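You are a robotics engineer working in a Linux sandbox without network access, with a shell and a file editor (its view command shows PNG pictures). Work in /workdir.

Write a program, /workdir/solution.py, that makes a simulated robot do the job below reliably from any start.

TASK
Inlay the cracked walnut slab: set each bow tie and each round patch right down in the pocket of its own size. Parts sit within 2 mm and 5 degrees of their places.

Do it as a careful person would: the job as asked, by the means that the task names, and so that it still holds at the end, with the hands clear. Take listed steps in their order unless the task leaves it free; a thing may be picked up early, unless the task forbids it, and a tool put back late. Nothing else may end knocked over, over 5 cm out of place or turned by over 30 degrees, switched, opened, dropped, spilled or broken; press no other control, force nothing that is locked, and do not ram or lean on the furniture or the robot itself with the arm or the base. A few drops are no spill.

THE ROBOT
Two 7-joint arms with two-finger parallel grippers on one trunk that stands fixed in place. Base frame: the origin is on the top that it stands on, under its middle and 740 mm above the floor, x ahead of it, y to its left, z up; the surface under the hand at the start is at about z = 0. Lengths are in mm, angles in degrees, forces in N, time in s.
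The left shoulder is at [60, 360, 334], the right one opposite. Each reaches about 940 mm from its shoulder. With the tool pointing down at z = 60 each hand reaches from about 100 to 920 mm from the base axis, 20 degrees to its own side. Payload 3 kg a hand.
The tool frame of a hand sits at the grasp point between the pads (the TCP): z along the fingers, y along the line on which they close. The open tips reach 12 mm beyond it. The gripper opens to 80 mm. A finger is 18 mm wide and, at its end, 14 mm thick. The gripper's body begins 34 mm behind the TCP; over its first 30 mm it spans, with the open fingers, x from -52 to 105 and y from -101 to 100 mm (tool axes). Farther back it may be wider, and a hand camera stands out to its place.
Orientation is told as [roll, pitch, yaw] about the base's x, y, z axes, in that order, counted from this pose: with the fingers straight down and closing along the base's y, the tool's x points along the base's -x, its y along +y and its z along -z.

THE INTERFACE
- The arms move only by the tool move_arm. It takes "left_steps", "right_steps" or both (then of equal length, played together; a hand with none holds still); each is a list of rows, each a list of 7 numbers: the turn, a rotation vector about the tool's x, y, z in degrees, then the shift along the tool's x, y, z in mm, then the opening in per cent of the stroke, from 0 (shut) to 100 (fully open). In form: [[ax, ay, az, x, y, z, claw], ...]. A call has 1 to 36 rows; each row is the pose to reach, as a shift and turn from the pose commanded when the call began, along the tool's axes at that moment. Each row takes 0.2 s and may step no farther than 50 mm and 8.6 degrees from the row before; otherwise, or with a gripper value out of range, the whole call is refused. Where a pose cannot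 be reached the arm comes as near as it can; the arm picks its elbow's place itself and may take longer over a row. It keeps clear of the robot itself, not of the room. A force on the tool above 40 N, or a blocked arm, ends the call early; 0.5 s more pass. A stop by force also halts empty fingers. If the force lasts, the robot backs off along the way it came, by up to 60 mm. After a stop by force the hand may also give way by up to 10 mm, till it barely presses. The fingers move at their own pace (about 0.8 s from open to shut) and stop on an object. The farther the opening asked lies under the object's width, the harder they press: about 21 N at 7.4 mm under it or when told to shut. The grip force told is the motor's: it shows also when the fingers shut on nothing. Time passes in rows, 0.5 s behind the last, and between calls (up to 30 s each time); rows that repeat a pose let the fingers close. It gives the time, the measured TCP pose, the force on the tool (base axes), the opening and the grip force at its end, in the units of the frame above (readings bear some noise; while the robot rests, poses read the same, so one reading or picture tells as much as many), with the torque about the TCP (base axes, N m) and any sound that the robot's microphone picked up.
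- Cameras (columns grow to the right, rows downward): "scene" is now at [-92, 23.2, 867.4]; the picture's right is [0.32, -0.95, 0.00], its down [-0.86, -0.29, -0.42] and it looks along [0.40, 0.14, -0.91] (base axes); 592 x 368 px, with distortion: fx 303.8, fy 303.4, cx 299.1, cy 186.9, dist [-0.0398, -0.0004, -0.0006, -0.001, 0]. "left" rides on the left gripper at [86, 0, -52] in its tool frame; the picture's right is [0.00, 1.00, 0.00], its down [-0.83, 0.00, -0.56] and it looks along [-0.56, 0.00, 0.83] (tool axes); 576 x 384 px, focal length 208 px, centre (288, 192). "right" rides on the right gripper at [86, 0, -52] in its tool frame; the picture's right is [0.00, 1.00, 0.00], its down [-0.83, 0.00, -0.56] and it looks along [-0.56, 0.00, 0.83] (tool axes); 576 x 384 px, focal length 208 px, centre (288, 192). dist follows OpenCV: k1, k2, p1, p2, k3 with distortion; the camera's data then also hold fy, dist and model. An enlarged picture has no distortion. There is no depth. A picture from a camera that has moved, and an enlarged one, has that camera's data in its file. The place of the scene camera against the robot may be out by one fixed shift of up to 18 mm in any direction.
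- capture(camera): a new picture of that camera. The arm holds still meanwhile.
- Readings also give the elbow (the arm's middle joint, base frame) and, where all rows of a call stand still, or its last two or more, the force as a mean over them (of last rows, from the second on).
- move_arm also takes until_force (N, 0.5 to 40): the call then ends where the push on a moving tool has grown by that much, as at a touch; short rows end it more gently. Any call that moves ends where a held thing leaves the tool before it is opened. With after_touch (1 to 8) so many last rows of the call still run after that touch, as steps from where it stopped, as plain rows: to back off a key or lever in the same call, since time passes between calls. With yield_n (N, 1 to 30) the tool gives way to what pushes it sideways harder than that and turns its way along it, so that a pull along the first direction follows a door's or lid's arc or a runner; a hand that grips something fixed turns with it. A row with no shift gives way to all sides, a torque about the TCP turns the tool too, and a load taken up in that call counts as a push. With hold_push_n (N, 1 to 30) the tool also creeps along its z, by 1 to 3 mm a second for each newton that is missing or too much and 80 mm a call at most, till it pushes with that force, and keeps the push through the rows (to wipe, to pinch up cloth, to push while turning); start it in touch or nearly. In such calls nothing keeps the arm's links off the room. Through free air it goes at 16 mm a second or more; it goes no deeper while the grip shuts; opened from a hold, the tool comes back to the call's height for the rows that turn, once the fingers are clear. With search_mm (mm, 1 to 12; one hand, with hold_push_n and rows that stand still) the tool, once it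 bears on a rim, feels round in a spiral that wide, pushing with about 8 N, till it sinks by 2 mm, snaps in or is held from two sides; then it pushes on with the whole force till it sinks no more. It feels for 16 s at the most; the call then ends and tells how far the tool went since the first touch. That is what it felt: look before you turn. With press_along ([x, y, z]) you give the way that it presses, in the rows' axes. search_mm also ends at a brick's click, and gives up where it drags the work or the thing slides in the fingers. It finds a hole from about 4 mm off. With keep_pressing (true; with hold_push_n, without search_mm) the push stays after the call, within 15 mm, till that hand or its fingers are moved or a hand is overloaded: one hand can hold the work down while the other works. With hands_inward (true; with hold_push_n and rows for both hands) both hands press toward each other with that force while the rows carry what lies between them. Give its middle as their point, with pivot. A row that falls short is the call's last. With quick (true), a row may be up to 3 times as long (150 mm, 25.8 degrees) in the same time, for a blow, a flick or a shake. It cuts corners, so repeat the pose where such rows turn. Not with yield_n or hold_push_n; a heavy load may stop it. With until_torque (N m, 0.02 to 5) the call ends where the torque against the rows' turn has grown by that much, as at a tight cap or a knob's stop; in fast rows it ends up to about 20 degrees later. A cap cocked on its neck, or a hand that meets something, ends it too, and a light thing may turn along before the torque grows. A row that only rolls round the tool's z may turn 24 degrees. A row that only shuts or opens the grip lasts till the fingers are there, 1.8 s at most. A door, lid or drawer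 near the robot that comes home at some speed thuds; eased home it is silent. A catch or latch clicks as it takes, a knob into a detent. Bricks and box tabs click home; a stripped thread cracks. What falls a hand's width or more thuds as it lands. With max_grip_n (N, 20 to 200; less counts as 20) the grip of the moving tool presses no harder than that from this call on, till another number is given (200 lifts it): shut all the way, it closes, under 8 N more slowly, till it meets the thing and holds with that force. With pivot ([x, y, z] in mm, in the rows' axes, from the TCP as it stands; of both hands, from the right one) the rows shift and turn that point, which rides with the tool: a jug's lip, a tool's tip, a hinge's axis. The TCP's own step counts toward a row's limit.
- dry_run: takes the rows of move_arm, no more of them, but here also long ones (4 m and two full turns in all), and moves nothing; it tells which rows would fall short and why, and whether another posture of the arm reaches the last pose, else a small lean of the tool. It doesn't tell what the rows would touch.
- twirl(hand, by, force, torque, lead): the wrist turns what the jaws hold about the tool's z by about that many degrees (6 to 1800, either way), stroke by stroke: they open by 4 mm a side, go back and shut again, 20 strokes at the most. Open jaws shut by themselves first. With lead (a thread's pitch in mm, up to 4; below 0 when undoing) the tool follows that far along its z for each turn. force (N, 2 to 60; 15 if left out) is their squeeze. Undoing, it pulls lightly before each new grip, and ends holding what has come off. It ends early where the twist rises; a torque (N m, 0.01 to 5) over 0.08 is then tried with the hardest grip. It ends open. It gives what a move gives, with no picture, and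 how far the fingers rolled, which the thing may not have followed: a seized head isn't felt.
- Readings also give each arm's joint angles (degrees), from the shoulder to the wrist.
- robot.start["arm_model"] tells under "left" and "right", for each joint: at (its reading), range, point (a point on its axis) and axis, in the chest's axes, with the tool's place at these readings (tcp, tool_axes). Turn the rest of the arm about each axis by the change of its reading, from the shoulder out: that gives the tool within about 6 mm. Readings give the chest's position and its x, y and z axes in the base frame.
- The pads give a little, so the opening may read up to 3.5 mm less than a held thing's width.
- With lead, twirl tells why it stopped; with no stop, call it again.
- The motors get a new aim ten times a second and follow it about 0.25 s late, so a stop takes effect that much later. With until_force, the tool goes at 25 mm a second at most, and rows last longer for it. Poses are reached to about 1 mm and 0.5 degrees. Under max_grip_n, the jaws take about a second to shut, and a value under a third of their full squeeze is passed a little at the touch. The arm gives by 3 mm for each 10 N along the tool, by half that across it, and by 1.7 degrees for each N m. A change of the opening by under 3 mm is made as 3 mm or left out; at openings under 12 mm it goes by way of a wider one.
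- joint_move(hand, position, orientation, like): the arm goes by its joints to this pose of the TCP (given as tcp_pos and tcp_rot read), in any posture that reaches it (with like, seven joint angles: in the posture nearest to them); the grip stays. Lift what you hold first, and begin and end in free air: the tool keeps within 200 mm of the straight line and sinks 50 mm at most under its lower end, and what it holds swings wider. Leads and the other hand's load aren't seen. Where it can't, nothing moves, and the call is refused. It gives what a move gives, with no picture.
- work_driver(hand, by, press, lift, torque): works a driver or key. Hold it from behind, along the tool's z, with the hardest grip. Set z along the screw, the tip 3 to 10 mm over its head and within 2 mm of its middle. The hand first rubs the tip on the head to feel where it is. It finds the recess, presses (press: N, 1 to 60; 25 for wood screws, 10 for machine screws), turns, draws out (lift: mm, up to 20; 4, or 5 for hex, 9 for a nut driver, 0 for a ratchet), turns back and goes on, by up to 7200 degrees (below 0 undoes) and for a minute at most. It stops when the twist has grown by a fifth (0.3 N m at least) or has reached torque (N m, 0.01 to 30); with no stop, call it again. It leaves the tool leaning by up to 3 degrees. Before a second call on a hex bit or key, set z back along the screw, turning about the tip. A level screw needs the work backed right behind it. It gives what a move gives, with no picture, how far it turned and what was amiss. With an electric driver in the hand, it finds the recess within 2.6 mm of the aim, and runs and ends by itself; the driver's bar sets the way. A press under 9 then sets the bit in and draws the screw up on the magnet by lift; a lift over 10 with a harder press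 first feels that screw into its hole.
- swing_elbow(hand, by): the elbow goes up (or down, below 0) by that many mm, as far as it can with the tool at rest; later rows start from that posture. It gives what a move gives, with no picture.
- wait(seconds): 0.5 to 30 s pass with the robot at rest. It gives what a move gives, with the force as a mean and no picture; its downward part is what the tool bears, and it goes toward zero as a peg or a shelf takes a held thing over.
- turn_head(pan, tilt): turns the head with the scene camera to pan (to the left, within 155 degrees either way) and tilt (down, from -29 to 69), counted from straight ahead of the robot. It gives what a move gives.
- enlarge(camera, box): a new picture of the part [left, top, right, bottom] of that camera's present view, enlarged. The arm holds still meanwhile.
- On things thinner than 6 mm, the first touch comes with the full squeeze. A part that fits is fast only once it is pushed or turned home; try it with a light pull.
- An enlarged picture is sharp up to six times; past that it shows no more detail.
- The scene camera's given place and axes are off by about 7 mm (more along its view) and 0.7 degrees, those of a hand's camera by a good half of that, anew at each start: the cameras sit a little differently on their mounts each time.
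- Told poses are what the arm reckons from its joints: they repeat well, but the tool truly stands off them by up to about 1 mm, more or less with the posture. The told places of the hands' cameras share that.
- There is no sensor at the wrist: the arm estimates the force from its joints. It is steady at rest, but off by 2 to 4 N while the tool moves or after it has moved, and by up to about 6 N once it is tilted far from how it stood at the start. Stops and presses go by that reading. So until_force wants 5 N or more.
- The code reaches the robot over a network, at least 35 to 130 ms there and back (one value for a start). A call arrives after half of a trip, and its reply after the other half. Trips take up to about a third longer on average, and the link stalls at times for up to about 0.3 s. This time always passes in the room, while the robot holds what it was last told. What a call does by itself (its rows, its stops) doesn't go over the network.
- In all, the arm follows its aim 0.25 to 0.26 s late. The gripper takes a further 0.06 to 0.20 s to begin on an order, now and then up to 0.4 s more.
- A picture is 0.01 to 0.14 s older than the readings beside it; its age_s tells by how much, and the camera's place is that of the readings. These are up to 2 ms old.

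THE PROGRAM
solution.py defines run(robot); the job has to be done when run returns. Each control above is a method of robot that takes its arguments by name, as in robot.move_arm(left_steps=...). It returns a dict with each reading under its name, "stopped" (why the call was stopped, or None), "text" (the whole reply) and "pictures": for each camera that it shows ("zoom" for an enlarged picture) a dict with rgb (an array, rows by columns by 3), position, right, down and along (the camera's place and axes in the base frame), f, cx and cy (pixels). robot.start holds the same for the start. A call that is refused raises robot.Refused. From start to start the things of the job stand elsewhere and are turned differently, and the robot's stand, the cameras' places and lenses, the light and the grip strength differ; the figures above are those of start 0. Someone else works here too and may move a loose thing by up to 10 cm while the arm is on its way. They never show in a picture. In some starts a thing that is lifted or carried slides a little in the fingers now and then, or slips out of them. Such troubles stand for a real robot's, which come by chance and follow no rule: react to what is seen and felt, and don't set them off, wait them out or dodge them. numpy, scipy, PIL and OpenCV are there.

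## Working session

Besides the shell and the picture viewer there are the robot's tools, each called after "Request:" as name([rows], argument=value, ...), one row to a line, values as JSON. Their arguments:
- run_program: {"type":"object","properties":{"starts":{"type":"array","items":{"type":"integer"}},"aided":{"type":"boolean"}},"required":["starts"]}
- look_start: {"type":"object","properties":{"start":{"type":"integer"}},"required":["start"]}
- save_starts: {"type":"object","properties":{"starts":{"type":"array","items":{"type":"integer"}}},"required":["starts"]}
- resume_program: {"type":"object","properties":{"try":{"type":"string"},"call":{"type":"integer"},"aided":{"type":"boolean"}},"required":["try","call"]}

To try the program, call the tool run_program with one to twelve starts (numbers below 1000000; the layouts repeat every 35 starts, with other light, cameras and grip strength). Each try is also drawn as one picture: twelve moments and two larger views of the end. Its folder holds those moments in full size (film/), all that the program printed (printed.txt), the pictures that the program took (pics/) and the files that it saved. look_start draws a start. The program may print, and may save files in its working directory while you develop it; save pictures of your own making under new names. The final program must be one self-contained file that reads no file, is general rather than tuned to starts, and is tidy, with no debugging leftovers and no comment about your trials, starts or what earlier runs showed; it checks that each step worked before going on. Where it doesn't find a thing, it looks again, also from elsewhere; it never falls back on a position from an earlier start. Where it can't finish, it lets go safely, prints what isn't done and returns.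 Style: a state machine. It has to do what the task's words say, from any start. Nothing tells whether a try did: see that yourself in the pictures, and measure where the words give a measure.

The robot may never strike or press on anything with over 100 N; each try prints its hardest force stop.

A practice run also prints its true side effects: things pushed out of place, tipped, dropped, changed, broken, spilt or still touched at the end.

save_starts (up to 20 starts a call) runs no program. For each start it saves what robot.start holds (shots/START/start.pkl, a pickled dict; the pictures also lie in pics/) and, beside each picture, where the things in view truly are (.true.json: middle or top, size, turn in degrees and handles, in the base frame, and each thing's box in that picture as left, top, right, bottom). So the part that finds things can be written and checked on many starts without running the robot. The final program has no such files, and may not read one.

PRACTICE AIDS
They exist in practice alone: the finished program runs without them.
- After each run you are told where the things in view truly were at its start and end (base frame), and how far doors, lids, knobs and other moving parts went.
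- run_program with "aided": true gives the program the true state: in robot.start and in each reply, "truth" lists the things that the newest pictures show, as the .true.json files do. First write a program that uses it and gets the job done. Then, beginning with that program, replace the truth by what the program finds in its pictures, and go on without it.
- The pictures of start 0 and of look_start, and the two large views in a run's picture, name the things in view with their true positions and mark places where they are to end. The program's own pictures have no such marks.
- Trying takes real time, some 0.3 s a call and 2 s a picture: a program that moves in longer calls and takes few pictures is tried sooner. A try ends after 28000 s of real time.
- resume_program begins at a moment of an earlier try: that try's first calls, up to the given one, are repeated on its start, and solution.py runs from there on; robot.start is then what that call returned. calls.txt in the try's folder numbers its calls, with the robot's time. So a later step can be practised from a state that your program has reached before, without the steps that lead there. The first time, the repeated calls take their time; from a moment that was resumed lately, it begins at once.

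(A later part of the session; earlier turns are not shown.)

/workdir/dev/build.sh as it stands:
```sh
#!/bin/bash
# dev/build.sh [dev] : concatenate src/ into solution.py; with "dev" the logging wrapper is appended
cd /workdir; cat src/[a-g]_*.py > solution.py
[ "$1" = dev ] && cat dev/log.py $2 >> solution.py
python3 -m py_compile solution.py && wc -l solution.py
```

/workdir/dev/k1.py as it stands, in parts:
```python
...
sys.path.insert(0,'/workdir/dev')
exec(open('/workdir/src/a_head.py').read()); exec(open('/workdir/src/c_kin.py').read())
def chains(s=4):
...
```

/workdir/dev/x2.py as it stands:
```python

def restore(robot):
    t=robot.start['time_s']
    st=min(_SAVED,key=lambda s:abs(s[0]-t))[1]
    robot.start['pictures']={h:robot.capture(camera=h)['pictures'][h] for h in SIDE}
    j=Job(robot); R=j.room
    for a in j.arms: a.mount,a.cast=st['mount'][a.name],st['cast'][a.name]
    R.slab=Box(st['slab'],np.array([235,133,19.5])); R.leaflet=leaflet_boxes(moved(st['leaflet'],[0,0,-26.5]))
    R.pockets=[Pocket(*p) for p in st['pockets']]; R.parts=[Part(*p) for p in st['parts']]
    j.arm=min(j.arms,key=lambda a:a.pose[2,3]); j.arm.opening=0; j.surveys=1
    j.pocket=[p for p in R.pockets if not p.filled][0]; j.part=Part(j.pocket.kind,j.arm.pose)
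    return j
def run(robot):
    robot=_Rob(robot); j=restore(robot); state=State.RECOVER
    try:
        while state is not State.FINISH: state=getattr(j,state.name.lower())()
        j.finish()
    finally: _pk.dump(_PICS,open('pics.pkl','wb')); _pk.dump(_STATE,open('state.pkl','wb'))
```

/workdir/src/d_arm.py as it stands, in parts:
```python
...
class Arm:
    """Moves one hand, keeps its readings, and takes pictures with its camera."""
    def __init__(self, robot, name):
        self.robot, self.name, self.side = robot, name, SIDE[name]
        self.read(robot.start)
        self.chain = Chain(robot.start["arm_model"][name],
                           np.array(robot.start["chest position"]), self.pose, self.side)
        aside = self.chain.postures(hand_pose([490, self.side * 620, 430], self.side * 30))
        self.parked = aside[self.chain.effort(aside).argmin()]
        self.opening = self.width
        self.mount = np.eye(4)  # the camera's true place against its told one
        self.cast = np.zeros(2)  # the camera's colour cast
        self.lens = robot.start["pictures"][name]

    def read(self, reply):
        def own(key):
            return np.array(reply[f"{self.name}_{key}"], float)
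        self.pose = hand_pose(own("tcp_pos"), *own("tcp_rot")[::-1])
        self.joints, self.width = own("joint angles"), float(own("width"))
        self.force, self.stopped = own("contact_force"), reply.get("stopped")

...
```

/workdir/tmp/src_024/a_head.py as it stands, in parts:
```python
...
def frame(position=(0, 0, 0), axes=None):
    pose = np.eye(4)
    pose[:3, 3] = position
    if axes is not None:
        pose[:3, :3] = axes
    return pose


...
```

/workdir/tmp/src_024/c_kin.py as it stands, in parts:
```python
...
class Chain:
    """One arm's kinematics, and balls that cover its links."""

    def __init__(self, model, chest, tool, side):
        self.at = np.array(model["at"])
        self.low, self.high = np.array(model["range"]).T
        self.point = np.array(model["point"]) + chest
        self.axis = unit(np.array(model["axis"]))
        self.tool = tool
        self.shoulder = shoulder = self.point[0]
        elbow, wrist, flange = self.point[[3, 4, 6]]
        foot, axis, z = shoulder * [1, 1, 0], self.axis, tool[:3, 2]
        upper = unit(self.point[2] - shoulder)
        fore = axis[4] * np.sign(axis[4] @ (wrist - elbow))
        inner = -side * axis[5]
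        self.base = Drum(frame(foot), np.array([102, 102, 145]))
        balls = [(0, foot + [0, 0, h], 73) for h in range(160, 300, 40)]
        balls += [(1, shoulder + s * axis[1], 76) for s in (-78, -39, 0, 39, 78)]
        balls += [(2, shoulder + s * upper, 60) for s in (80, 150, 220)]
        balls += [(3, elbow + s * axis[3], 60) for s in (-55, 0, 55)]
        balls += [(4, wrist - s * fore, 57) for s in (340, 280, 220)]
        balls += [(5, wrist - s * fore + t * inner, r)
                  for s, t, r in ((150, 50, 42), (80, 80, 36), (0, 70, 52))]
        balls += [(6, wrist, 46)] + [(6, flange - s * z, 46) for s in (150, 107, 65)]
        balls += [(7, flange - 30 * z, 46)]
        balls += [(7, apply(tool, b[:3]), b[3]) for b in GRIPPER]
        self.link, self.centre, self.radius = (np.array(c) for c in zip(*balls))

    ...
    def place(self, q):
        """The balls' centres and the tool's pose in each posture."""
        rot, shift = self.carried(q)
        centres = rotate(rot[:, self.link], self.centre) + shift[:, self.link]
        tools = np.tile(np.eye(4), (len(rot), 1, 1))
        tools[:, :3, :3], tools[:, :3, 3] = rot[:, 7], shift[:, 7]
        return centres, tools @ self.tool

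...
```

```bash
cd /workdir; grep -v "^#[0-9]* t[0-9.]* joint" runs/026_start67/log.txt | cut -c1-190 | head -150
```

```text
#1 capture left pic0
#2 capture right pic1
== RECOVER ('round', 20)
#4 t596.9 wait r {'seconds': 0.6} [489.8, -620.0, 429.8] [-0.2, 0.2, -29.8] F [0.1, 0.5, 0.7] w 0.0 q [-34, -11, 3, 116, 0, 75, -2] 
#6 t602.7 wait r {'seconds': 0.6} [489.9, -620.0, 429.8] [-0.2, 0.2, -29.8] F [0.0, 0.3, 0.6] w 0.0 q [-34, -10, 3, 116, 0, 75, -2] 
#7 t606.3 move_ l {'until_force': 15} [513.6, 80.5, 134.8] [-13.0, 5.2, 89.4] F [1.5, 0.0, -0.4] w 0.0 q [-69, -53, 105, 133, 79, 44, 72] 
#9 t625.5 wait r {'seconds': 0.6} [653.3, -601.6, 465.8] [-5.1, -0.4, -12.8] F [0.7, 0.0, 0.3] w 0.0 q [-17, 14, -5, 80, -4, 84, -8] 
#11 t629.1 wait r {'seconds': 0.6} [623.8, -501.9, 536.5] [-1.1, -0.8, -21.0] F [0.1, 0.8, 1.0] w 0.0 q [-12, 5, -2, 82, -1, 92, 7] 
#13 t632.5 wait r {'seconds': 0.6} [594.1, -475.3, 556.3] [0.0, -0.1, -25.0] F [0.0, 0.8, -0.7] w 0.0 q [-11, 0, -1, 86, 0, 94, 13] 
#15 t636.5 wait r {'seconds': 0.6} [530.0, -610.3, 690.0] [-0.1, 0.1, -54.7] F [0.5, -0.1, -0.1] w 0.0 q [-22, 20, -10, 34, 4, 126, 25] 
#16 joint_move REFUSED it found no way there; nothing moved
#17 t646.0 wait r {'seconds': 0.6} [530.0, -610.3, 690.0] [-0.1, 0.1, -54.7] F [0.5, 0.0, -0.2] w 0.0 q [-22, 20, -10, 34, 4, 126, 25] 
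#18 joint_move REFUSED it found no way there; nothing moved
#19 t647.6 wait r {'seconds': 0.6} [530.0, -610.3, 690.0] [-0.1, 0.1, -54.7] F [0.5, -0.1, -0.1] w 0.0 q [-22, 20, -10, 34, 4, 126, 25] 
#20 joint_move REFUSED it found no way there; nothing moved
#21 t649.3 wait r {'seconds': 0.6} [530.0, -610.3, 690.0] [-0.1, 0.1, -54.7] F [0.5, -0.1, -0.3] w 0.0 q [-22, 20, -10, 34, 4, 126, 25] 
#22 joint_move REFUSED it found no way there; nothing moved
#23 t651.0 wait r {'seconds': 0.6} [530.0, -610.3, 690.0] [-0.1, 0.1, -54.7] F [0.5, -0.1, -0.2] w 0.0 q [-22, 20, -10, 34, 4, 126, 25] 
#24 joint_move REFUSED it found no way there; nothing moved
#25 t658.2 wait r {'seconds': 0.6} [530.0, -610.3, 690.0] [-0.1, 0.1, -54.7] F [0.5, -0.1, -0.1] w 0.0 q [-22, 20, -10, 34, 4, 126, 25] 
#26 joint_move REFUSED it found no way there; nothing moved
#27 t659.9 wait r {'seconds': 0.6} [530.0, -610.3, 690.0] [-0.1, 0.1, -54.7] F [0.6, 0.0, -0.1] w 0.0 q [-22, 20, -10, 34, 4, 126, 25] 
#28 joint_move REFUSED it found no way there; nothing moved
#29 t661.5 wait r {'seconds': 0.6} [530.0, -610.3, 690.0] [-0.1, 0.1, -54.7] F [0.5, 0.0, -0.1] w 0.0 q [-22, 20, -10, 34, 4, 126, 25] 
#30 joint_move REFUSED it found no way there; nothing moved
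#31 t663.2 wait r {'seconds': 0.6} [530.0, -610.3, 690.0] [-0.1, 0.1, -54.7] F [0.6, -0.1, -0.1] w 0.0 q [-22, 20, -10, 34, 4, 126, 25] 
#32 joint_move REFUSED it found no way there; nothing moved
#33 t666.1 wait r {'seconds': 0.6} [530.0, -610.3, 690.0] [-0.1, 0.1, -54.7] F [0.4, 0.1, -0.1] w 0.0 q [-22, 20, -10, 34, 4, 126, 25] 
#34 joint_move REFUSED it found no way there; nothing moved
#35 t668.2 wait r {'seconds': 0.6} [530.0, -610.3, 690.0] [-0.1, 0.1, -54.7] F [0.6, 0.0, -0.2] w 0.0 q [-22, 20, -10, 34, 4, 126, 25] 
#36 joint_move REFUSED it found no way there; nothing moved
#37 t670.3 wait r {'seconds': 0.6} [530.0, -610.3, 690.0] [-0.1, 0.1, -54.7] F [0.6, 0.0, -0.1] w 0.0 q [-22, 20, -10, 34, 4, 126, 25] 
#38 joint_move REFUSED it found no way there; nothing moved
#39 t672.3 wait r {'seconds': 0.6} [530.0, -610.3, 690.0] [-0.1, 0.1, -54.7] F [0.6, 0.0, -0.1] w 0.0 q [-22, 20, -10, 34, 4, 126, 25] 
#40 joint_move REFUSED it found no way there; nothing moved
#41 t677.1 wait r {'seconds': 0.6} [530.0, -610.3, 690.0] [-0.1, 0.1, -54.7] F [0.6, 0.0, -0.1] w 0.0 q [-22, 20, -10, 34, 4, 126, 25] 
#42 joint_move REFUSED it found no way there; nothing moved
#43 t678.9 wait r {'seconds': 0.6} [530.0, -610.3, 690.0] [-0.1, 0.1, -54.7] F [0.6, 0.0, -0.1] w 0.0 q [-22, 20, -10, 34, 4, 126, 25] 
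#44 joint_move REFUSED it found no way there; nothing moved
#45 t680.9 wait r {'seconds': 0.6} [530.0, -610.3, 690.0] [-0.1, 0.1, -54.7] F [0.6, 0.0, -0.2] w 0.0 q [-22, 20, -10, 34, 4, 126, 25] 
  strays [] leaflet [625.8, -192.2, 26.5, 88.0]
  parts 1 [(20, [150.4, 226.3, 10.4, 0.0])]
  cpu 55.5
== CHOOSE ('round', 20)
  way left [150.4, 226.3, 23.4, -90.0] tilt 0 cost 33 w 20 36 taker None
== APPROACH ('round', 20)
20 mm round patch: no way to it
== CHOOSE ('round', 20)
  way left [150.4, 226.3, 23.4, -30.0] tilt 0 cost 33 w 20 36 taker None
== APPROACH ('round', 20)
20 mm round patch: no way to it
== CHOOSE ('round', 20)
  way left [150.4, 226.3, 23.4, -60.0] tilt 0 cost 47 w 20 36 taker None
== APPROACH ('round', 20)
20 mm round patch: no way to it
== CHOOSE ('round', 20)
  way right [150.4, 226.3, 23.4, -90.0] tilt 0 cost 89 w 20 36 taker None
== APPROACH ('round', 20)
20 mm round patch: no way to it
== CHOOSE ('round', 20)
  way left [150.4, 226.3, 23.4, -90.0] tilt 0 cost 128 w 20 36 taker None
== APPROACH ('round', 20)
20 mm round patch: no way to it
== CHOOSE ('round', 20)
  way left [150.4, 226.3, 23.4, -30.0] tilt 0 cost 113 w 20 36 taker None
== APPROACH ('round', 20)
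20 mm round patch: no way to it
== CHOOSE ('round', 20)
  way left [150.4, 226.3, 23.4, -60.0] tilt 0 cost 127 w 20 36 taker None
== APPROACH ('round', 20)
20 mm round patch: no way to it
== CHOOSE ('round', 20)
  way right [150.4, 226.3, 23.4, -90.0] tilt 0 cost 169 w 20 36 taker None
== APPROACH ('round', 20)
20 mm round patch: no way to it
== CHOOSE ('round', 20)
  way left [150.4, 226.3, 23.4, -90.0] tilt 0 cost 211 w 20 36 taker None
== APPROACH ('round', 20)
20 mm round patch: no way to it
== CHOOSE ('round', 20)
  way left [150.4, 226.3, 23.4, -30.0] tilt 0 cost 196 w 20 36 taker None
== APPROACH ('round', 20)
20 mm round patch: no way to it
== CHOOSE ('round', 20)
  way left [150.4, 226.3, 23.4, -60.0] tilt 0 cost 210 w 20 36 taker None
== APPROACH ('round', 20)
20 mm round patch: no way to it
== CHOOSE ('round', 20)
  way left [150.4, 226.3, 24.3, -90.0] tilt 15 cost 220 w 20 36 taker None
== APPROACH ('round', 20)
20 mm round patch: no way to it
== CHOOSE ('round', 20)
  way left [150.4, 226.3, 24.3, -60.0] tilt 15 cost 220 w 20 36 taker None
== APPROACH ('round', 20)
20 mm round patch: no way to it
== CHOOSE ('round', 20)
  way left [150.4, 226.3, 24.3, -30.0] tilt 15 cost 220 w 20 36 taker None
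== APPROACH ('round', 20)
20 mm round patch: no way to it
== CHOOSE ('round', 20)
  way right [150.4, 226.3, 23.4, -90.0] tilt 0 cost 254 w 20 36 taker None
== APPROACH ('round', 20)
20 mm round patch: no way to it
== CHOOSE ('round', 20)
  way left [150.4, 226.3, 24.3, -30.0] tilt 15 cost 315 w 20 36 taker None
== APPROACH ('round', 20)
20 mm round patch: no way to it
== CHOOSE ('round', 20)
== INSPECT ('round', 20)
== SURVEY ('round', 20)
#46 joint_move REFUSED it found no way there; nothing moved
#47 t712.1 wait r {'seconds': 0.6} [530.0, -610.3, 690.0] [-0.1, 0.1, -54.7] F [0.5, -0.1, -0.1] w 0.0 q [-22, 20, -10, 34, 4, 126, 25] 
#48 joint_move REFUSED it found no way there; nothing moved
#49 t713.8 wait r {'seconds': 0.6} [530.0, -610.3, 690.0] [-0.1, 0.1, -54.7] F [0.5, -0.1, -0.1] w 0.0 q [-22, 20, -10, 34, 4, 126, 25] 
#50 joint_move REFUSED it found no way there; nothing moved
#51 t715.5 wait r {'seconds': 0.6} [530.0, -610.3, 690.0] [-0.1, 0.1, -54.7] F [0.5, -0.1, -0.2] w 0.0 q [-22, 20, -10, 34, 4, 126, 25] 
#52 joint_move REFUSED it found no way there; nothing moved
#53 t717.3 wait r {'seconds': 0.6} [530.0, -610.3, 690.0] [-0.1, 0.1, -54.7] F [0.4, -0.1, -0.2] w 0.0 q [-22, 20, -10, 34, 4, 126, 25] 
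#54 joint_move REFUSED it found no way there; nothing moved
#55 t720.0 wait r {'seconds': 0.6} [530.0, -610.3, 690.0] [-0.1, 0.1, -54.7] F [0.5, 0.0, -0.3] w 0.0 q [-22, 20, -10, 34, 4, 126, 25] 
#56 joint_move REFUSED it found no way there; nothing moved
#57 t721.7 wait r {'seconds': 0.6} [530.0, -610.3, 690.0] [-0.1, 0.1, -54.7] F [0.5, -0.1, -0.2] w 0.0 q [-22, 20, -10, 34, 4, 126, 25] 
#58 joint_move REFUSED it found no way there; nothing moved
#59 t723.4 wait r {'seconds': 0.6} [530.0, -610.3, 690.0] [-0.1, 0.1, -54.7] F [0.4, -0.1, -0.1] w 0.0 q [-22, 20, -10, 34, 4, 126, 25] 
#60 joint_move REFUSED it found no way there; nothing moved
#61 t725.1 wait r {'seconds': 0.6} [530.0, -610.3, 690.0] [-0.1, 0.1, -54.7] F [0.4, -0.1, -0.2] w 0.0 q [-22, 20, -10, 34, 4, 126, 25] 
#62 joint_move REFUSED it found no way there; nothing moved
#63 t727.7 wait r {'seconds': 0.6} [530.0, -610.3, 690.0] [-0.1, 0.1, -54.7] F [0.5, 0.0, -0.2] w 0.0 q [-22, 20, -10, 34, 4, 126, 25] 
#64 joint_move REFUSED it found no way there; nothing moved
#65 t729.6 wait r {'seconds': 0.6} [530.0, -610.3, 690.0] [-0.1, 0.1, -54.7] F [0.5, -0.1, -0.2] w 0.0 q [-22, 20, -10, 34, 4, 126, 25] 
#66 joint_move REFUSED it found no way there; nothing moved
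#67 t731.4 wait r {'seconds': 0.6} [530.0, -610.3, 690.0] [-0.1, 0.1, -54.7] F [0.4, -0.1, -0.2] w 0.0 q [-22, 20, -10, 34, 4, 126, 25] 
#68 joint_move REFUSED it found no way there; nothing moved
#69 t733.3 wait r {'seconds': 0.6} [530.0, -610.3, 690.0] [-0.1, 0.1, -54.7] F [0.3, 0.0, -0.2] w 0.0 q [-22, 20, -10, 34, 4, 126, 25] 
#70 joint_move REFUSED it found no way there; nothing moved
#71 t736.4 wait r {'seconds': 0.6} [530.0, -610.3, 690.0] [-0.1, 0.1, -54.7] F [0.5, -0.1, -0.3] w 0.0 q [-22, 20, -10, 34, 4, 126, 25] 
#72 joint_move REFUSED it found no way there; nothing moved
#73 t738.2 wait r {'seconds': 0.6} [530.0, -610.3, 690.0] [-0.1, 0.1, -54.7] F [0.4, -0.1, -0.1] w 0.0 q [-22, 20, -10, 34, 4, 126, 25] 
#74 joint_move REFUSED it found no way there; nothing moved
#75 t740.1 wait r {'seconds': 0.6} [530.0, -610.3, 690.0] [-0.1, 0.1, -54.7] F [0.5, -0.1, -0.2] w 0.0 q [-22, 20, -10, 34, 4, 126, 25] 
#76 joint_move REFUSED it found no way there; nothing moved
#77 t742.0 wait r {'seconds': 0.6} [530.0, -610.3, 690.0] [-0.1, 0.1, -54.7] F [0.5, -0.2, -0.2] w 0.0 q [-22, 20, -10, 34, 4, 126, 25] 
#78 joint_move REFUSED it found no way there; nothing moved
#79 t746.0 wait r {'seconds': 0.6} [530.0, -610.3, 690.0] [-0.1, 0.1, -54.7] F [0.5, 0.0, -0.3] w 0.0 q [-22, 20, -10, 34, 4, 126, 25] 
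#80 joint_move REFUSED it found no way there; nothing moved
#81 t747.8 wait r {'seconds': 0.6} [530.0, -610.3, 690.0] [-0.1, 0.1, -54.7] F [0.5, -0.1, -0.2] w 0.0 q [-22, 20, -10, 34, 4, 126, 25] 
#82 joint_move REFUSED it found no way there; nothing moved
#83 t749.6 wait r {'seconds': 0.6} [530.0, -610.3, 690.0] [-0.1, 0.1, -54.7] F [0.5, -0.1, -0.3] w 0.0 q [-22, 20, -10, 34, 4, 126, 25] 
#84 joint_move REFUSED it found no way there; nothing moved
#85 t751.6 wait r {'seconds': 0.6} [530.0, -610.3, 690.0] [-0.1, 0.1, -54.7] F [0.4, -0.1, -0.3] w 0.0 q [-22, 20, -10, 34, 4, 126, 25] 
```

```bash
cd /workdir; grep -h "model at" runs/0{19,20,21}*/log.txt | head -3; sed -n '4,12p' runs/026_start67/log.txt | cut -c1-160; python3 - <<'E'
import pickle,numpy as np
for n in (0,5):
    s=pickle.load(open(f'/workdir/shots/{n}/start.pkl','rb'))
    for h in('left','right'):
        m=s['arm_model'][h]; print(m['at'],s[h+'_joint angles'],m['tcp'],np.array(s[h+'_tcp_pos'])-s['chest position'],m['tool_axes'],s[h+'_tcp_rot'])
E
```

```text
model at [30.82, 21.57, 5.27, 96.14, -2.18, 62.4, 36.74] [34.7, 78.1, 68.0, 70.3, -59.4, 65.5, -54.1]
#3 t595.7 joint r  [489.8, -620.0, 429.8] [-0.1, 0.2, -29.8] F [0.2, 0.5, 0.8] w 0.0 q [-34, -11, 3, 116, 0, 75, -2] 
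#4 t596.9 wait r {'seconds': 0.6} [489.8, -620.0, 429.8] [-0.2, 0.2, -29.8] F [0.1, 0.5, 0.7] w 0.0 q [-34, -11, 3, 116, 0, 75, -2] 
#5 t601.5 joint l  [514.1, 80.3, 95.2] [-13.0, 5.2, 89.5] F [1.6, -0.8, 1.4] w 0.0 q [-73, -55, 111, 132, 85, 42, 70] 
#6 t602.7 wait r {'seconds': 0.6} [489.9, -620.0, 429.8] [-0.2, 0.2, -29.8] F [0.0, 0.3, 0.6] w 0.0 q [-34, -10, 3, 116, 0, 75, -2] 
#7 t606.3 move_ l {'until_force': 15} [513.6, 80.5, 134.8] [-13.0, 5.2, 89.4] F [1.5, 0.0, -0.4] w 0.0 q [-69, -53, 105, 133, 79, 44, 72] 
#8 t624.3 joint r  [653.4, -601.5, 465.7] [-5.1, -0.4, -12.8] F [0.8, 0.0, 0.3] w 0.0 q [-17, 14, -5, 80, -4, 84, -8] 
#9 t625.5 wait r {'seconds': 0.6} [653.3, -601.6, 465.8] [-5.1, -0.4, -12.8] F [0.7, 0.0, 0.3] w 0.0 q [-17, 14, -5, 80, -4, 84, -8] 
#10 t627.9 joint r  [623.8, -501.9, 536.4] [-1.1, -0.8, -21.0] F [0.1, 0.7, 1.0] w 0.0 q [-12, 5, -2, 82, -1, 92, 7] 
#11 t629.1 wait r {'seconds': 0.6} [623.8, -501.9, 536.5] [-1.1, -0.8, -21.0] F [0.1, 0.8, 1.0] w 0.0 q [-12, 5, -2, 82, -1, 92, 7] 
[-21.09, -19.94, -0.75, 139.25, -0.27, 60.67, -21.65] [-21.1, -19.9, -0.8, 139.3, -0.3, 60.7, -21.6] [461.9, 521.5, 2.1] [461.9 521.3   2.2] [[-1.0, -0.0004, -0.0004], [-0.0004, 1.0, -0.0003], [0.0004, -0.0003, -1.0]] [0.0, 0.0, 0.0]
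[27.48, 13.36, 5.24, 105.78, -1.4, 61.01, 33.24] [27.5, 13.4, 5.2, 105.8, -1.4, 61.0, 33.2] [580.8, -30.4, -33.2] [580.7 -30.3 -33.1] [[-1.0, -0.0002, 0.0012], [-0.0002, 1.0, -0.0011], [-0.0012, -0.0011, -1.0]] [-0.1, 0.1, 0.0]
[-11.51, -20.23, 1.02, 146.22, 0.42, 53.99, -10.83] [-11.5, -20.2, 1.0, 146.2, 0.4, 54.0, -10.8] [468.5, 435.5, -40.8] [468.6 435.5 -40.9] [[-1.0, 0.0005, -0.0004], [0.0005, 1.0, 0.0003], [0.0004, 0.0003, -1.0]] [0.0, 0.0, 0.0]
[25.06, 19.71, 5.61, 102.43, -2.34, 57.99, 31.5] [25.1, 19.7, 5.6, 102.4, -2.3, 58.0, 31.5] [614.6, -38.7, -71.0] [614.8 -38.6 -71.1] [[-1.0, -0.0016, -0.0004], [-0.0016, 1.0, -0.0017], [0.0004, -0.0017, -1.0]] [-0.1, 0.0, 0.1]
```

```bash
cd /workdir; python3 - <<'E'
p='src/c_kin.py'; s=open(p).read()
s=s.replace("def __init__(self, model, chest, tool, side):","def __init__(self, model, chest, side):")
s=s.replace("        self.tool = tool\n","        self.tool = tool = frame(model[\"tcp\"] + chest, np.transpose(model[\"tool_axes\"]))\n")
open(p,'w').write(s)
p='src/d_arm.py'; s=open(p).read()
s=s.replace('''        self.chain = Chain(robot.start["arm_model"][name],
                           np.array(robot.start["chest position"]), self.pose, self.side)
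''','''        chest = np.array(robot.start["chest position"])
        self.chain = Chain(robot.start["arm_model"][name], chest, self.side)
''')
open(p,'w').write(s)
E
cat >> dev/log.py <<'E'
_si=Arm.stands_in
def _stands_in(self,q):
    a,b=self.chain.place([self.joints,q])[0][:,self.chain.link>=3]; d=np.linalg.norm(a-b,axis=1).max()
    if d>15 or np.abs(self.joints-q).max()>15: print('  OFF',round(d),'mm',round(np.abs(self.joints-q).max()),'deg',q.round())
    return _si(self,q)
Arm.stands_in=_stands_in
E
grep -n "Chain(" dev/*.py | head; dev/build.sh dev "tmp/states.py dev/x2.py"
```

```text
dev/k1.py:6:    return {h:Chain(d['arm_model'][h],np.array(d['chest position']),hand_pose(d[h+'_tcp_pos'],*d[h+'_tcp_rot'][::-1]),SIDE[h]) for h in SIDE}
2085 solution.py
```

Request:
resume_program(try="023_start67", call=425)

```text
start 67: the program ran to its end; ended at 786 s after 133 calls; force stops 0; side effects: none; picture: runs/027_start67/film.png
truly, at the start (base frame, mm): maple bow tie middle [308.0, -471.0, 11.0], turned -84.0 degrees; maple bow tie middle [217.0, 190.0, 11.0], turned -96.0 degrees; maple bow tie middle [388.0, 187.0, 11.0], turned -81.0 degrees; maple bow tie middle [478.0, -477.0, 11.0], turned -112.0 degrees; maple bow tie middle [441.0, 164.0, 11.0], turned -91.0 degrees; maple bow tie middle [292.0, 183.0, 11.0], turned -92.0 degrees; maple bow tie middle [410.0, -460.0, 11.0], turned -80.0 degrees; round red patch middle [319.0, 243.0, 11.0], turned -88.0 degrees; round red patch middle [341.0, -567.0, 11.0], turned 44.0 degrees; round red patch middle [468.0, 241.0, 11.0], turned 75.0 degrees; round red patch middle [151.0, 227.0, 11.0], turned -87.0 degrees; leaflet middle [623.0, -189.0, 133.0], turned -92.0 degrees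; cracked walnut slab middle [360.0, -140.0, 21.0], turned -90.0 degrees
truly, at the end (base frame, mm): maple bow tie middle [354.0, 57.0, 40.0], turned 4.0 degrees; maple bow tie middle [366.0, -2.0, 40.0], turned -8.0 degrees; maple bow tie middle [369.0, -59.0, 40.0], turned 7.0 degrees; maple bow tie middle [374.0, -112.0, 40.0], turned -5.0 degrees; maple bow tie middle [388.0, -218.0, 40.0], turned -12.0 degrees; maple bow tie middle [387.0, -167.0, 40.0], turned -170.0 degrees; maple bow tie middle [383.0, -268.0, 40.0], turned 8.0 degrees; maple bow tie middle [385.0, -317.0, 40.0], turned -15.0 degrees; round red patch middle [282.0, -10.0, 40.0], turned -58.0 degrees; round red patch middle [433.0, -276.0, 40.0], turned -62.0 degrees; round red patch middle [291.0, -190.0, 40.0], turned 73.0 degrees; round red patch middle [443.0, -36.0, 40.0], turned -137.0 degrees; round red patch middle [289.0, -330.0, 40.0], turned -87.0 degrees; cracked walnut slab middle [359.0, -140.0, 21.0], turned -90.0 degrees; leaflet middle [623.0, -189.0, 133.0], turned -92.0 degrees; short red strip middle [352.0, 647.0, 10.0], turned 0.0 degrees
```

```bash
cd /workdir; grep -v "^#[0-9]* t[0-9.]* joint" runs/027_start67/log.txt | cut -c1-170 | head -75; grep OFF runs/027_start67/log.txt
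```

```text
#1 capture left pic0
#2 capture right pic1
== RECOVER ('round', 20)
#5 t600.5 move_ l  [394.9, -149.0, 280.3] [0.1, 30.2, -45.0] F [-0.5, 0.1, -0.4] w 80.0 q [55, 34, 0, 75, 5, 101, 10] 
#6 enlarge left pic2
  strays [('round', [385.0, -143.0, 50.0], 302)] leaflet [625.8, -192.2, 26.5, 88.0]
  parts 1 [(20, [150.4, 226.3, 10.4, 0.0])]
== CHOOSE ('round', 20)
== EXAMINE ('round', 20)
#8 enlarge left pic3
#13 enlarge left pic4
#16 enlarge left pic5
#21 enlarge left pic6
  strays [] leaflet [625.8, -192.2, 26.5, 88.0]
  parts 2 [(20, [385.4, -147.4, 49.0, -18.4, 90]), (20, [150.4, 226.3, 10.4, 0.0])]
== CHOOSE ('round', 20)
  way left [385.4, -147.4, 65.0, -75.0] tilt 0 cost 65 w 21.3 37.3 taker left
  cpu 3.6
== APPROACH ('round', 20)
#27 t637.7 move_ l  [385.5, -147.3, 106.9] [-0.1, -0.2, 105.0] F [0.5, 0.6, 0.0] w 37.2 q [50, 28, 8, 116, -6, 37, -193] 
#28 enlarge left pic7
  fit fit_part [ 385.5 -148.9   50. ] -164.4 seen 0.64 agree 1.0 scale 1.002
== PICK ('round', 20)
#29 t639.0 move_ l {'until_force': 10} [385.0, -148.8, 90.8] [0.1, 0.1, 104.1] F [1.0, 1.0, 1.1] w 37.2 q [49, 30, 8, 115, -7, 35, -194] 
#30 t640.6 move_ l {'until_force': 10} [386.0, -149.3, 66.5] [0.1, 0.1, 104.2] F [0.5, -0.4, 0.3] w 37.2 q [49, 33, 8, 115, -8, 32, -193] 
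#31 t642.0 move_ l  [386.0, -149.2, 66.4] [0.1, 0.1, 104.1] F [0.5, -0.3, 0.2] w 20.0 q [49, 33, 8, 115, -8, 32, -193] 
#32 t643.2 move_ l  [385.3, -149.4, 107.7] [-0.2, -0.2, 104.1] F [1.1, -0.7, -1.2] w 20.0 q [48, 28, 9, 115, -8, 37, -193] 
#33 enlarge left pic8
  fit measure_in_hand [ 385.9 -148.3   90.4] -148.2 seen 0.57 agree 1.0 scale 1.0
  inhand [-0.8 -0.8 17.3] [-0.008 -1.    -0.013]
== SET_DOWN ('round', 20)
#38 enlarge left pic9
  fit measure_in_hand [420.1 178.2  65.5] 175.8 seen 0.59 agree 1.0 scale 1.0
#39 t657.5 move_ l {'until_force': 10} [419.8, 178.8, 38.6] [0.8, 0.1, 134.7] F [0.5, -0.1, 1.2] w 20.0 q [12, 18, 11, 153, -14, 10, -188] 
#40 t659.3 move_ l {'until_force': 6} [420.5, 178.6, 27.4] [0.9, 0.1, 134.7] F [0.5, -0.1, 1.9] w 20.0 q [14, 20, 9, 152, -16, 8, -187] ['stopped in row 6 (left hand): th
#41 t660.5 wait r {'seconds': 0.6} [489.9, -620.1, 429.5] [-0.2, 0.2, -29.8] F [0.3, -0.9, 0.0] w 0.0 q [-29, -10, -2, 116, -1, 75, -1] 
#42 t661.7 move_ l  [420.5, 178.6, 27.4] [0.9, 0.1, 134.2] F [0.3, 0.1, 1.0] w 36.8 q [13, 20, 9, 152, -16, 8, -188] 
#43 t662.5 move_ l  [420.8, 178.4, 47.4] [1.0, -0.1, 134.3] F [1.4, -0.3, -0.3] w 36.8 q [10, 16, 13, 153, -14, 12, -190] 
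#44 t663.4 move_ l  [420.0, 177.8, 82.1] [0.9, 0.1, 134.7] F [0.8, -0.2, -1.3] w 36.8 q [6, 9, 19, 155, -7, 17, -194] 
  cpu 7.4
== CHOOSE ('round', 20)
  way right [150.4, 226.3, 24.3, -90.0] tilt 15 cost 351 w 20 36 taker None
== APPROACH ('round', 20)
#56 t685.3 move_ r  [150.8, 215.7, 64.6] [0.0, -15.1, 90.0] F [0.5, -0.6, 0.2] w 36.0 q [75, 30, 6, 129, 0, 7, -10] 
#57 enlarge right pic10
  fit fit_part [151.9 226.3  10.5] -0.0 seen 1.0 agree 1.0 scale 1.0
== PICK ('round', 20)
#58 t686.7 move_ r {'until_force': 10} [151.8, 219.4, 48.7] [0.0, -15.1, 90.0] F [-0.6, 0.1, 0.2] w 36.0 q [75, 32, 5, 128, -1, 6, -10] 
#59 t688.3 move_ r {'until_force': 10} [151.6, 226.6, 25.3] [0.0, -15.1, 90.0] F [1.1, 0.6, -0.1] w 36.0 q [76, 36, 5, 125, -1, 4, -10] 
#60 t689.5 move_ r  [151.5, 226.5, 25.2] [0.1, -14.6, 90.0] F [1.2, 0.6, 1.1] w 19.2 q [76, 36, 5, 125, -1, 5, -10] 
#61 t690.7 move_ r  [152.2, 215.3, 64.6] [0.0, -15.1, 90.0] F [1.8, 0.5, 0.0] w 19.2 q [74, 30, 6, 129, -1, 7, -10] 
#62 enlarge right pic11
  fit measure_in_hand [152.3 214.7  50. ] -0.0 seen 0.59 agree 1.0 scale 1.0
  inhand [ 4.4 -0.1 13.9] [-0.25  -0.008 -0.968]
== CARRY ('round', 20)
== AIM ('round', 20)
#71 enlarge right pic12
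  fit measure_in_hand [ 289.8 -331.2   86.4] -0.2 seen 0.6 agree 1.0 scale 1.0
#72 enlarge right pic13
  fit fit_pocket [ 288.9 -331.2   39.5] -0.0 seen 1.0 agree 1.0 scale 1.0
  inhand [ 4.2 -0.4 14. ] [-0.249 -0.003 -0.968]
  pocket [288.9, -331.2, 39.0, -0.0] goal [288.4, -330.6, 54.1, -90.2]
== INSERT ('round', 20)
#73 t701.7 move_ r  [288.8, -330.4, 84.5] [-0.4, -14.3, 90.0] F [0.3, -0.1, 1.2] w 19.2 q [-22, 10, 2, 160, -137, -20, 28] 
#74 t702.9 move_ r {'until_force': 12} [288.5, -330.7, 70.8] [0.2, -14.5, 89.9] F [-0.2, 0.2, 1.5] w 19.2 q [-24, 14, 4, 160, -134, -18, 24] 
#75 t704.7 move_ r {'until_force': 7} [288.7, -330.5, 54.1] [-0.2, -14.6, 89.7] F [0.0, 0.0, 1.6] w 19.2 q [-33, 17, 10, 161, -128, -14, 14] ['stopped in row 5 (right han
#76 t705.9 wait r {'seconds': 0.6} [288.6, -330.4, 54.2] [-0.2, -14.6, 89.7] F [0.1, -0.1, 0.9] w 19.2 q [-33, 17, 10, 161, -128, -14, 14] 
#77 t707.0 move_ r  [288.6, -330.4, 54.1] [-0.2, -14.6, 89.7] F [-0.2, 0.1, 0.4] w 29.2 q [-33, 17, 10, 161, -128, -13, 14] 
#78 t708.0 move_ r  [288.3, -330.8, 80.8] [-0.3, -14.6, 89.6] F [1.1, -0.1, 0.9] w 29.2 q [-22, 11, 1, 160, -135, -19, 25] 
== PRESS ('round', 20)
#79 t709.4 move_ r  [288.3, -330.8, 80.5] [-0.3, -14.6, 89.7] F [1.1, -0.2, 0.8] w 0.0 q [-22, 11, 1, 160, -135, -19, 25] 
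#80 t712.2 move_ r {'until_force': 8} [288.5, -327.0, 64.2] [-0.3, -14.6, 89.7] F [-1.0, -1.2, 2.9] w 0.0 q [-28, 15, 6, 161, -128, -16, 17] ['stopped in row 11 (right ha
#81 t713.2 move_ r  [288.5, -327.2, 95.9] [-0.3, -14.6, 89.6] F [-0.6, -1.2, -0.1] w 0.0 q [-17, 8, -2, 160, -138, -22, 32] 
== CHOOSE ('round', 20)
  way right [423.2, 181.9, 20.0, 45.0] tilt 22 cost 99 w 20.0 36.0 taker right
```

```bash
cd /workdir; dev/build.sh; awk 'length>100 {print FILENAME":"FNR": "$0}' src/*.py; python3 -m pyflakes solution.py 2>&1 | head; python3 - <<'E'
import ast,re,collections
s=open('/workdir/solution.py').read(); t=ast.parse(s)
names=[n.name for n in ast.walk(t) if isinstance(n,(ast.FunctionDef,ast.ClassDef))]
names+=[x.id for n in t.body if isinstance(n,ast.Assign) for g in n.targets for x in ast.walk(g) if isinstance(x,ast.Name)]
names+=[a.asname or a.name for n in t.body if isinstance(n,(ast.Import,ast.ImportFrom)) for a in n.names]
names+=[n.attr for n in ast.walk(t) if isinstance(n,ast.Attribute) and isinstance(n.ctx,ast.Store)]
for n in sorted(set(names)):
    if len(re.findall(r'\b'+n+r'\b',s))<2: print('once:',n)
loads={n.attr for n in ast.walk(t) if isinstance(n,ast.Attribute) and isinstance(n.ctx,ast.Load)}
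print({n.attr for n in ast.walk(t) if isinstance(n,ast.Attribute) and isinstance(n.ctx,ast.Store)}-loads, {n.target.id for n in ast.walk(t) if isinstance(n,ast.AnnAssign)}-loads)
for f in ast.walk(t):
    if isinstance(f,ast.FunctionDef):
        st={n.id for n in ast.walk(f) if isinstance(n,ast.Name) and isinstance(n.ctx,ast.Store)}|{a.arg for a in f.args.args}
        ld={n.id for n in ast.walk(f) if isinstance(n,ast.Name) and isinstance(n.ctx,ast.Load)}
        if st-ld-{'_','self'}: print('unused in',f.name,st-ld-{'_','self'})
E
for k in "slipped out" "no longer" "didn't go in" "sits badly" "not in sight" "off its seat" "no grip"; do echo "$k: $(cat runs/02[234]_*/log.txt | grep -c "$k")"; done
```

```text
1998 solution.py
src/e_find.py:46:         plan = np.where(visible(view, points), np.minimum(plan, view.sample(mask_of(view), points)), plan)
src/e_find.py:84:     return upright(axes @ [np.mean(foot @ axes[:, 0]) + LEAFLET_SIZE[1] / 2, ends.mean(), 0], best + 90)
src/e_find.py:109:         if fit.seen > 0.9 and fit.agree > 0.5 and sum(p.kind == kind for p in pockets) < KIT.count(kind):
src/e_find.py:131:         return np.concatenate([(view.project(at[i], view.told @ mount) - uv) / view.pixels_per_mm(at[i])
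src/e_find.py:272:         tries = sorted((self.slide(kind, *way) for way in product(turns, feet)), key=lambda t: -t[0])
src/f_room.py:87:         centred = hold(cost + abs(pitch) + 6 * abs(roll) + 6 * lift, width, spot, lift, yaw, pitch, roll)
src/f_room.py:89:         edges = apply(upright([0, 0, 0], yaw), [[spot, y, THICK / 2 - 3] for y in (-width / 2, width / 2)])
src/f_room.py:232:                                     (self.large_things(), chain.link >= 3, BERTH - 4 * (chain.link == 7)),
src/f_room.py:236:         gaps += [3 * (np.abs(np.atleast_2d(postures) - q).max(1) - 7) for a, q in self.barred if a is arm]
src/f_room.py:244:         gaps = [b.distance(centres) for b in self.bases + self.large_things() + self.small_things(but)]
src/f_room.py:305:                 place = arm.chain.shoulder * [1, 1, 0] + turn([0, 0, arm.side * bearing]) @ [radius, 0, z]
src/f_room.py:376:                 found.append(self.reach(arm, pose, moved(pose, aside + 47 * UP), 8 * max(6 - gap, 0)))
src/g_job.py:431:                 or room.resting_places(arm, part, self.in_hand, grip, arm, fetching_holds(part.kind)))
python3.13: No module named pyflakes
once: approach
once: carry
once: check_slab
once: choose
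once: examine
once: inspect
once: map_pockets
once: pick
once: press
once: recover
once: set_down
once: survey
{'force'} {'scale'}
unused in find_outlines {'count'}
slipped out: 22
no longer: 13
didn't go in: 2
sits badly: 0
not in sight: 4
off its seat: 2
no grip: 0
```

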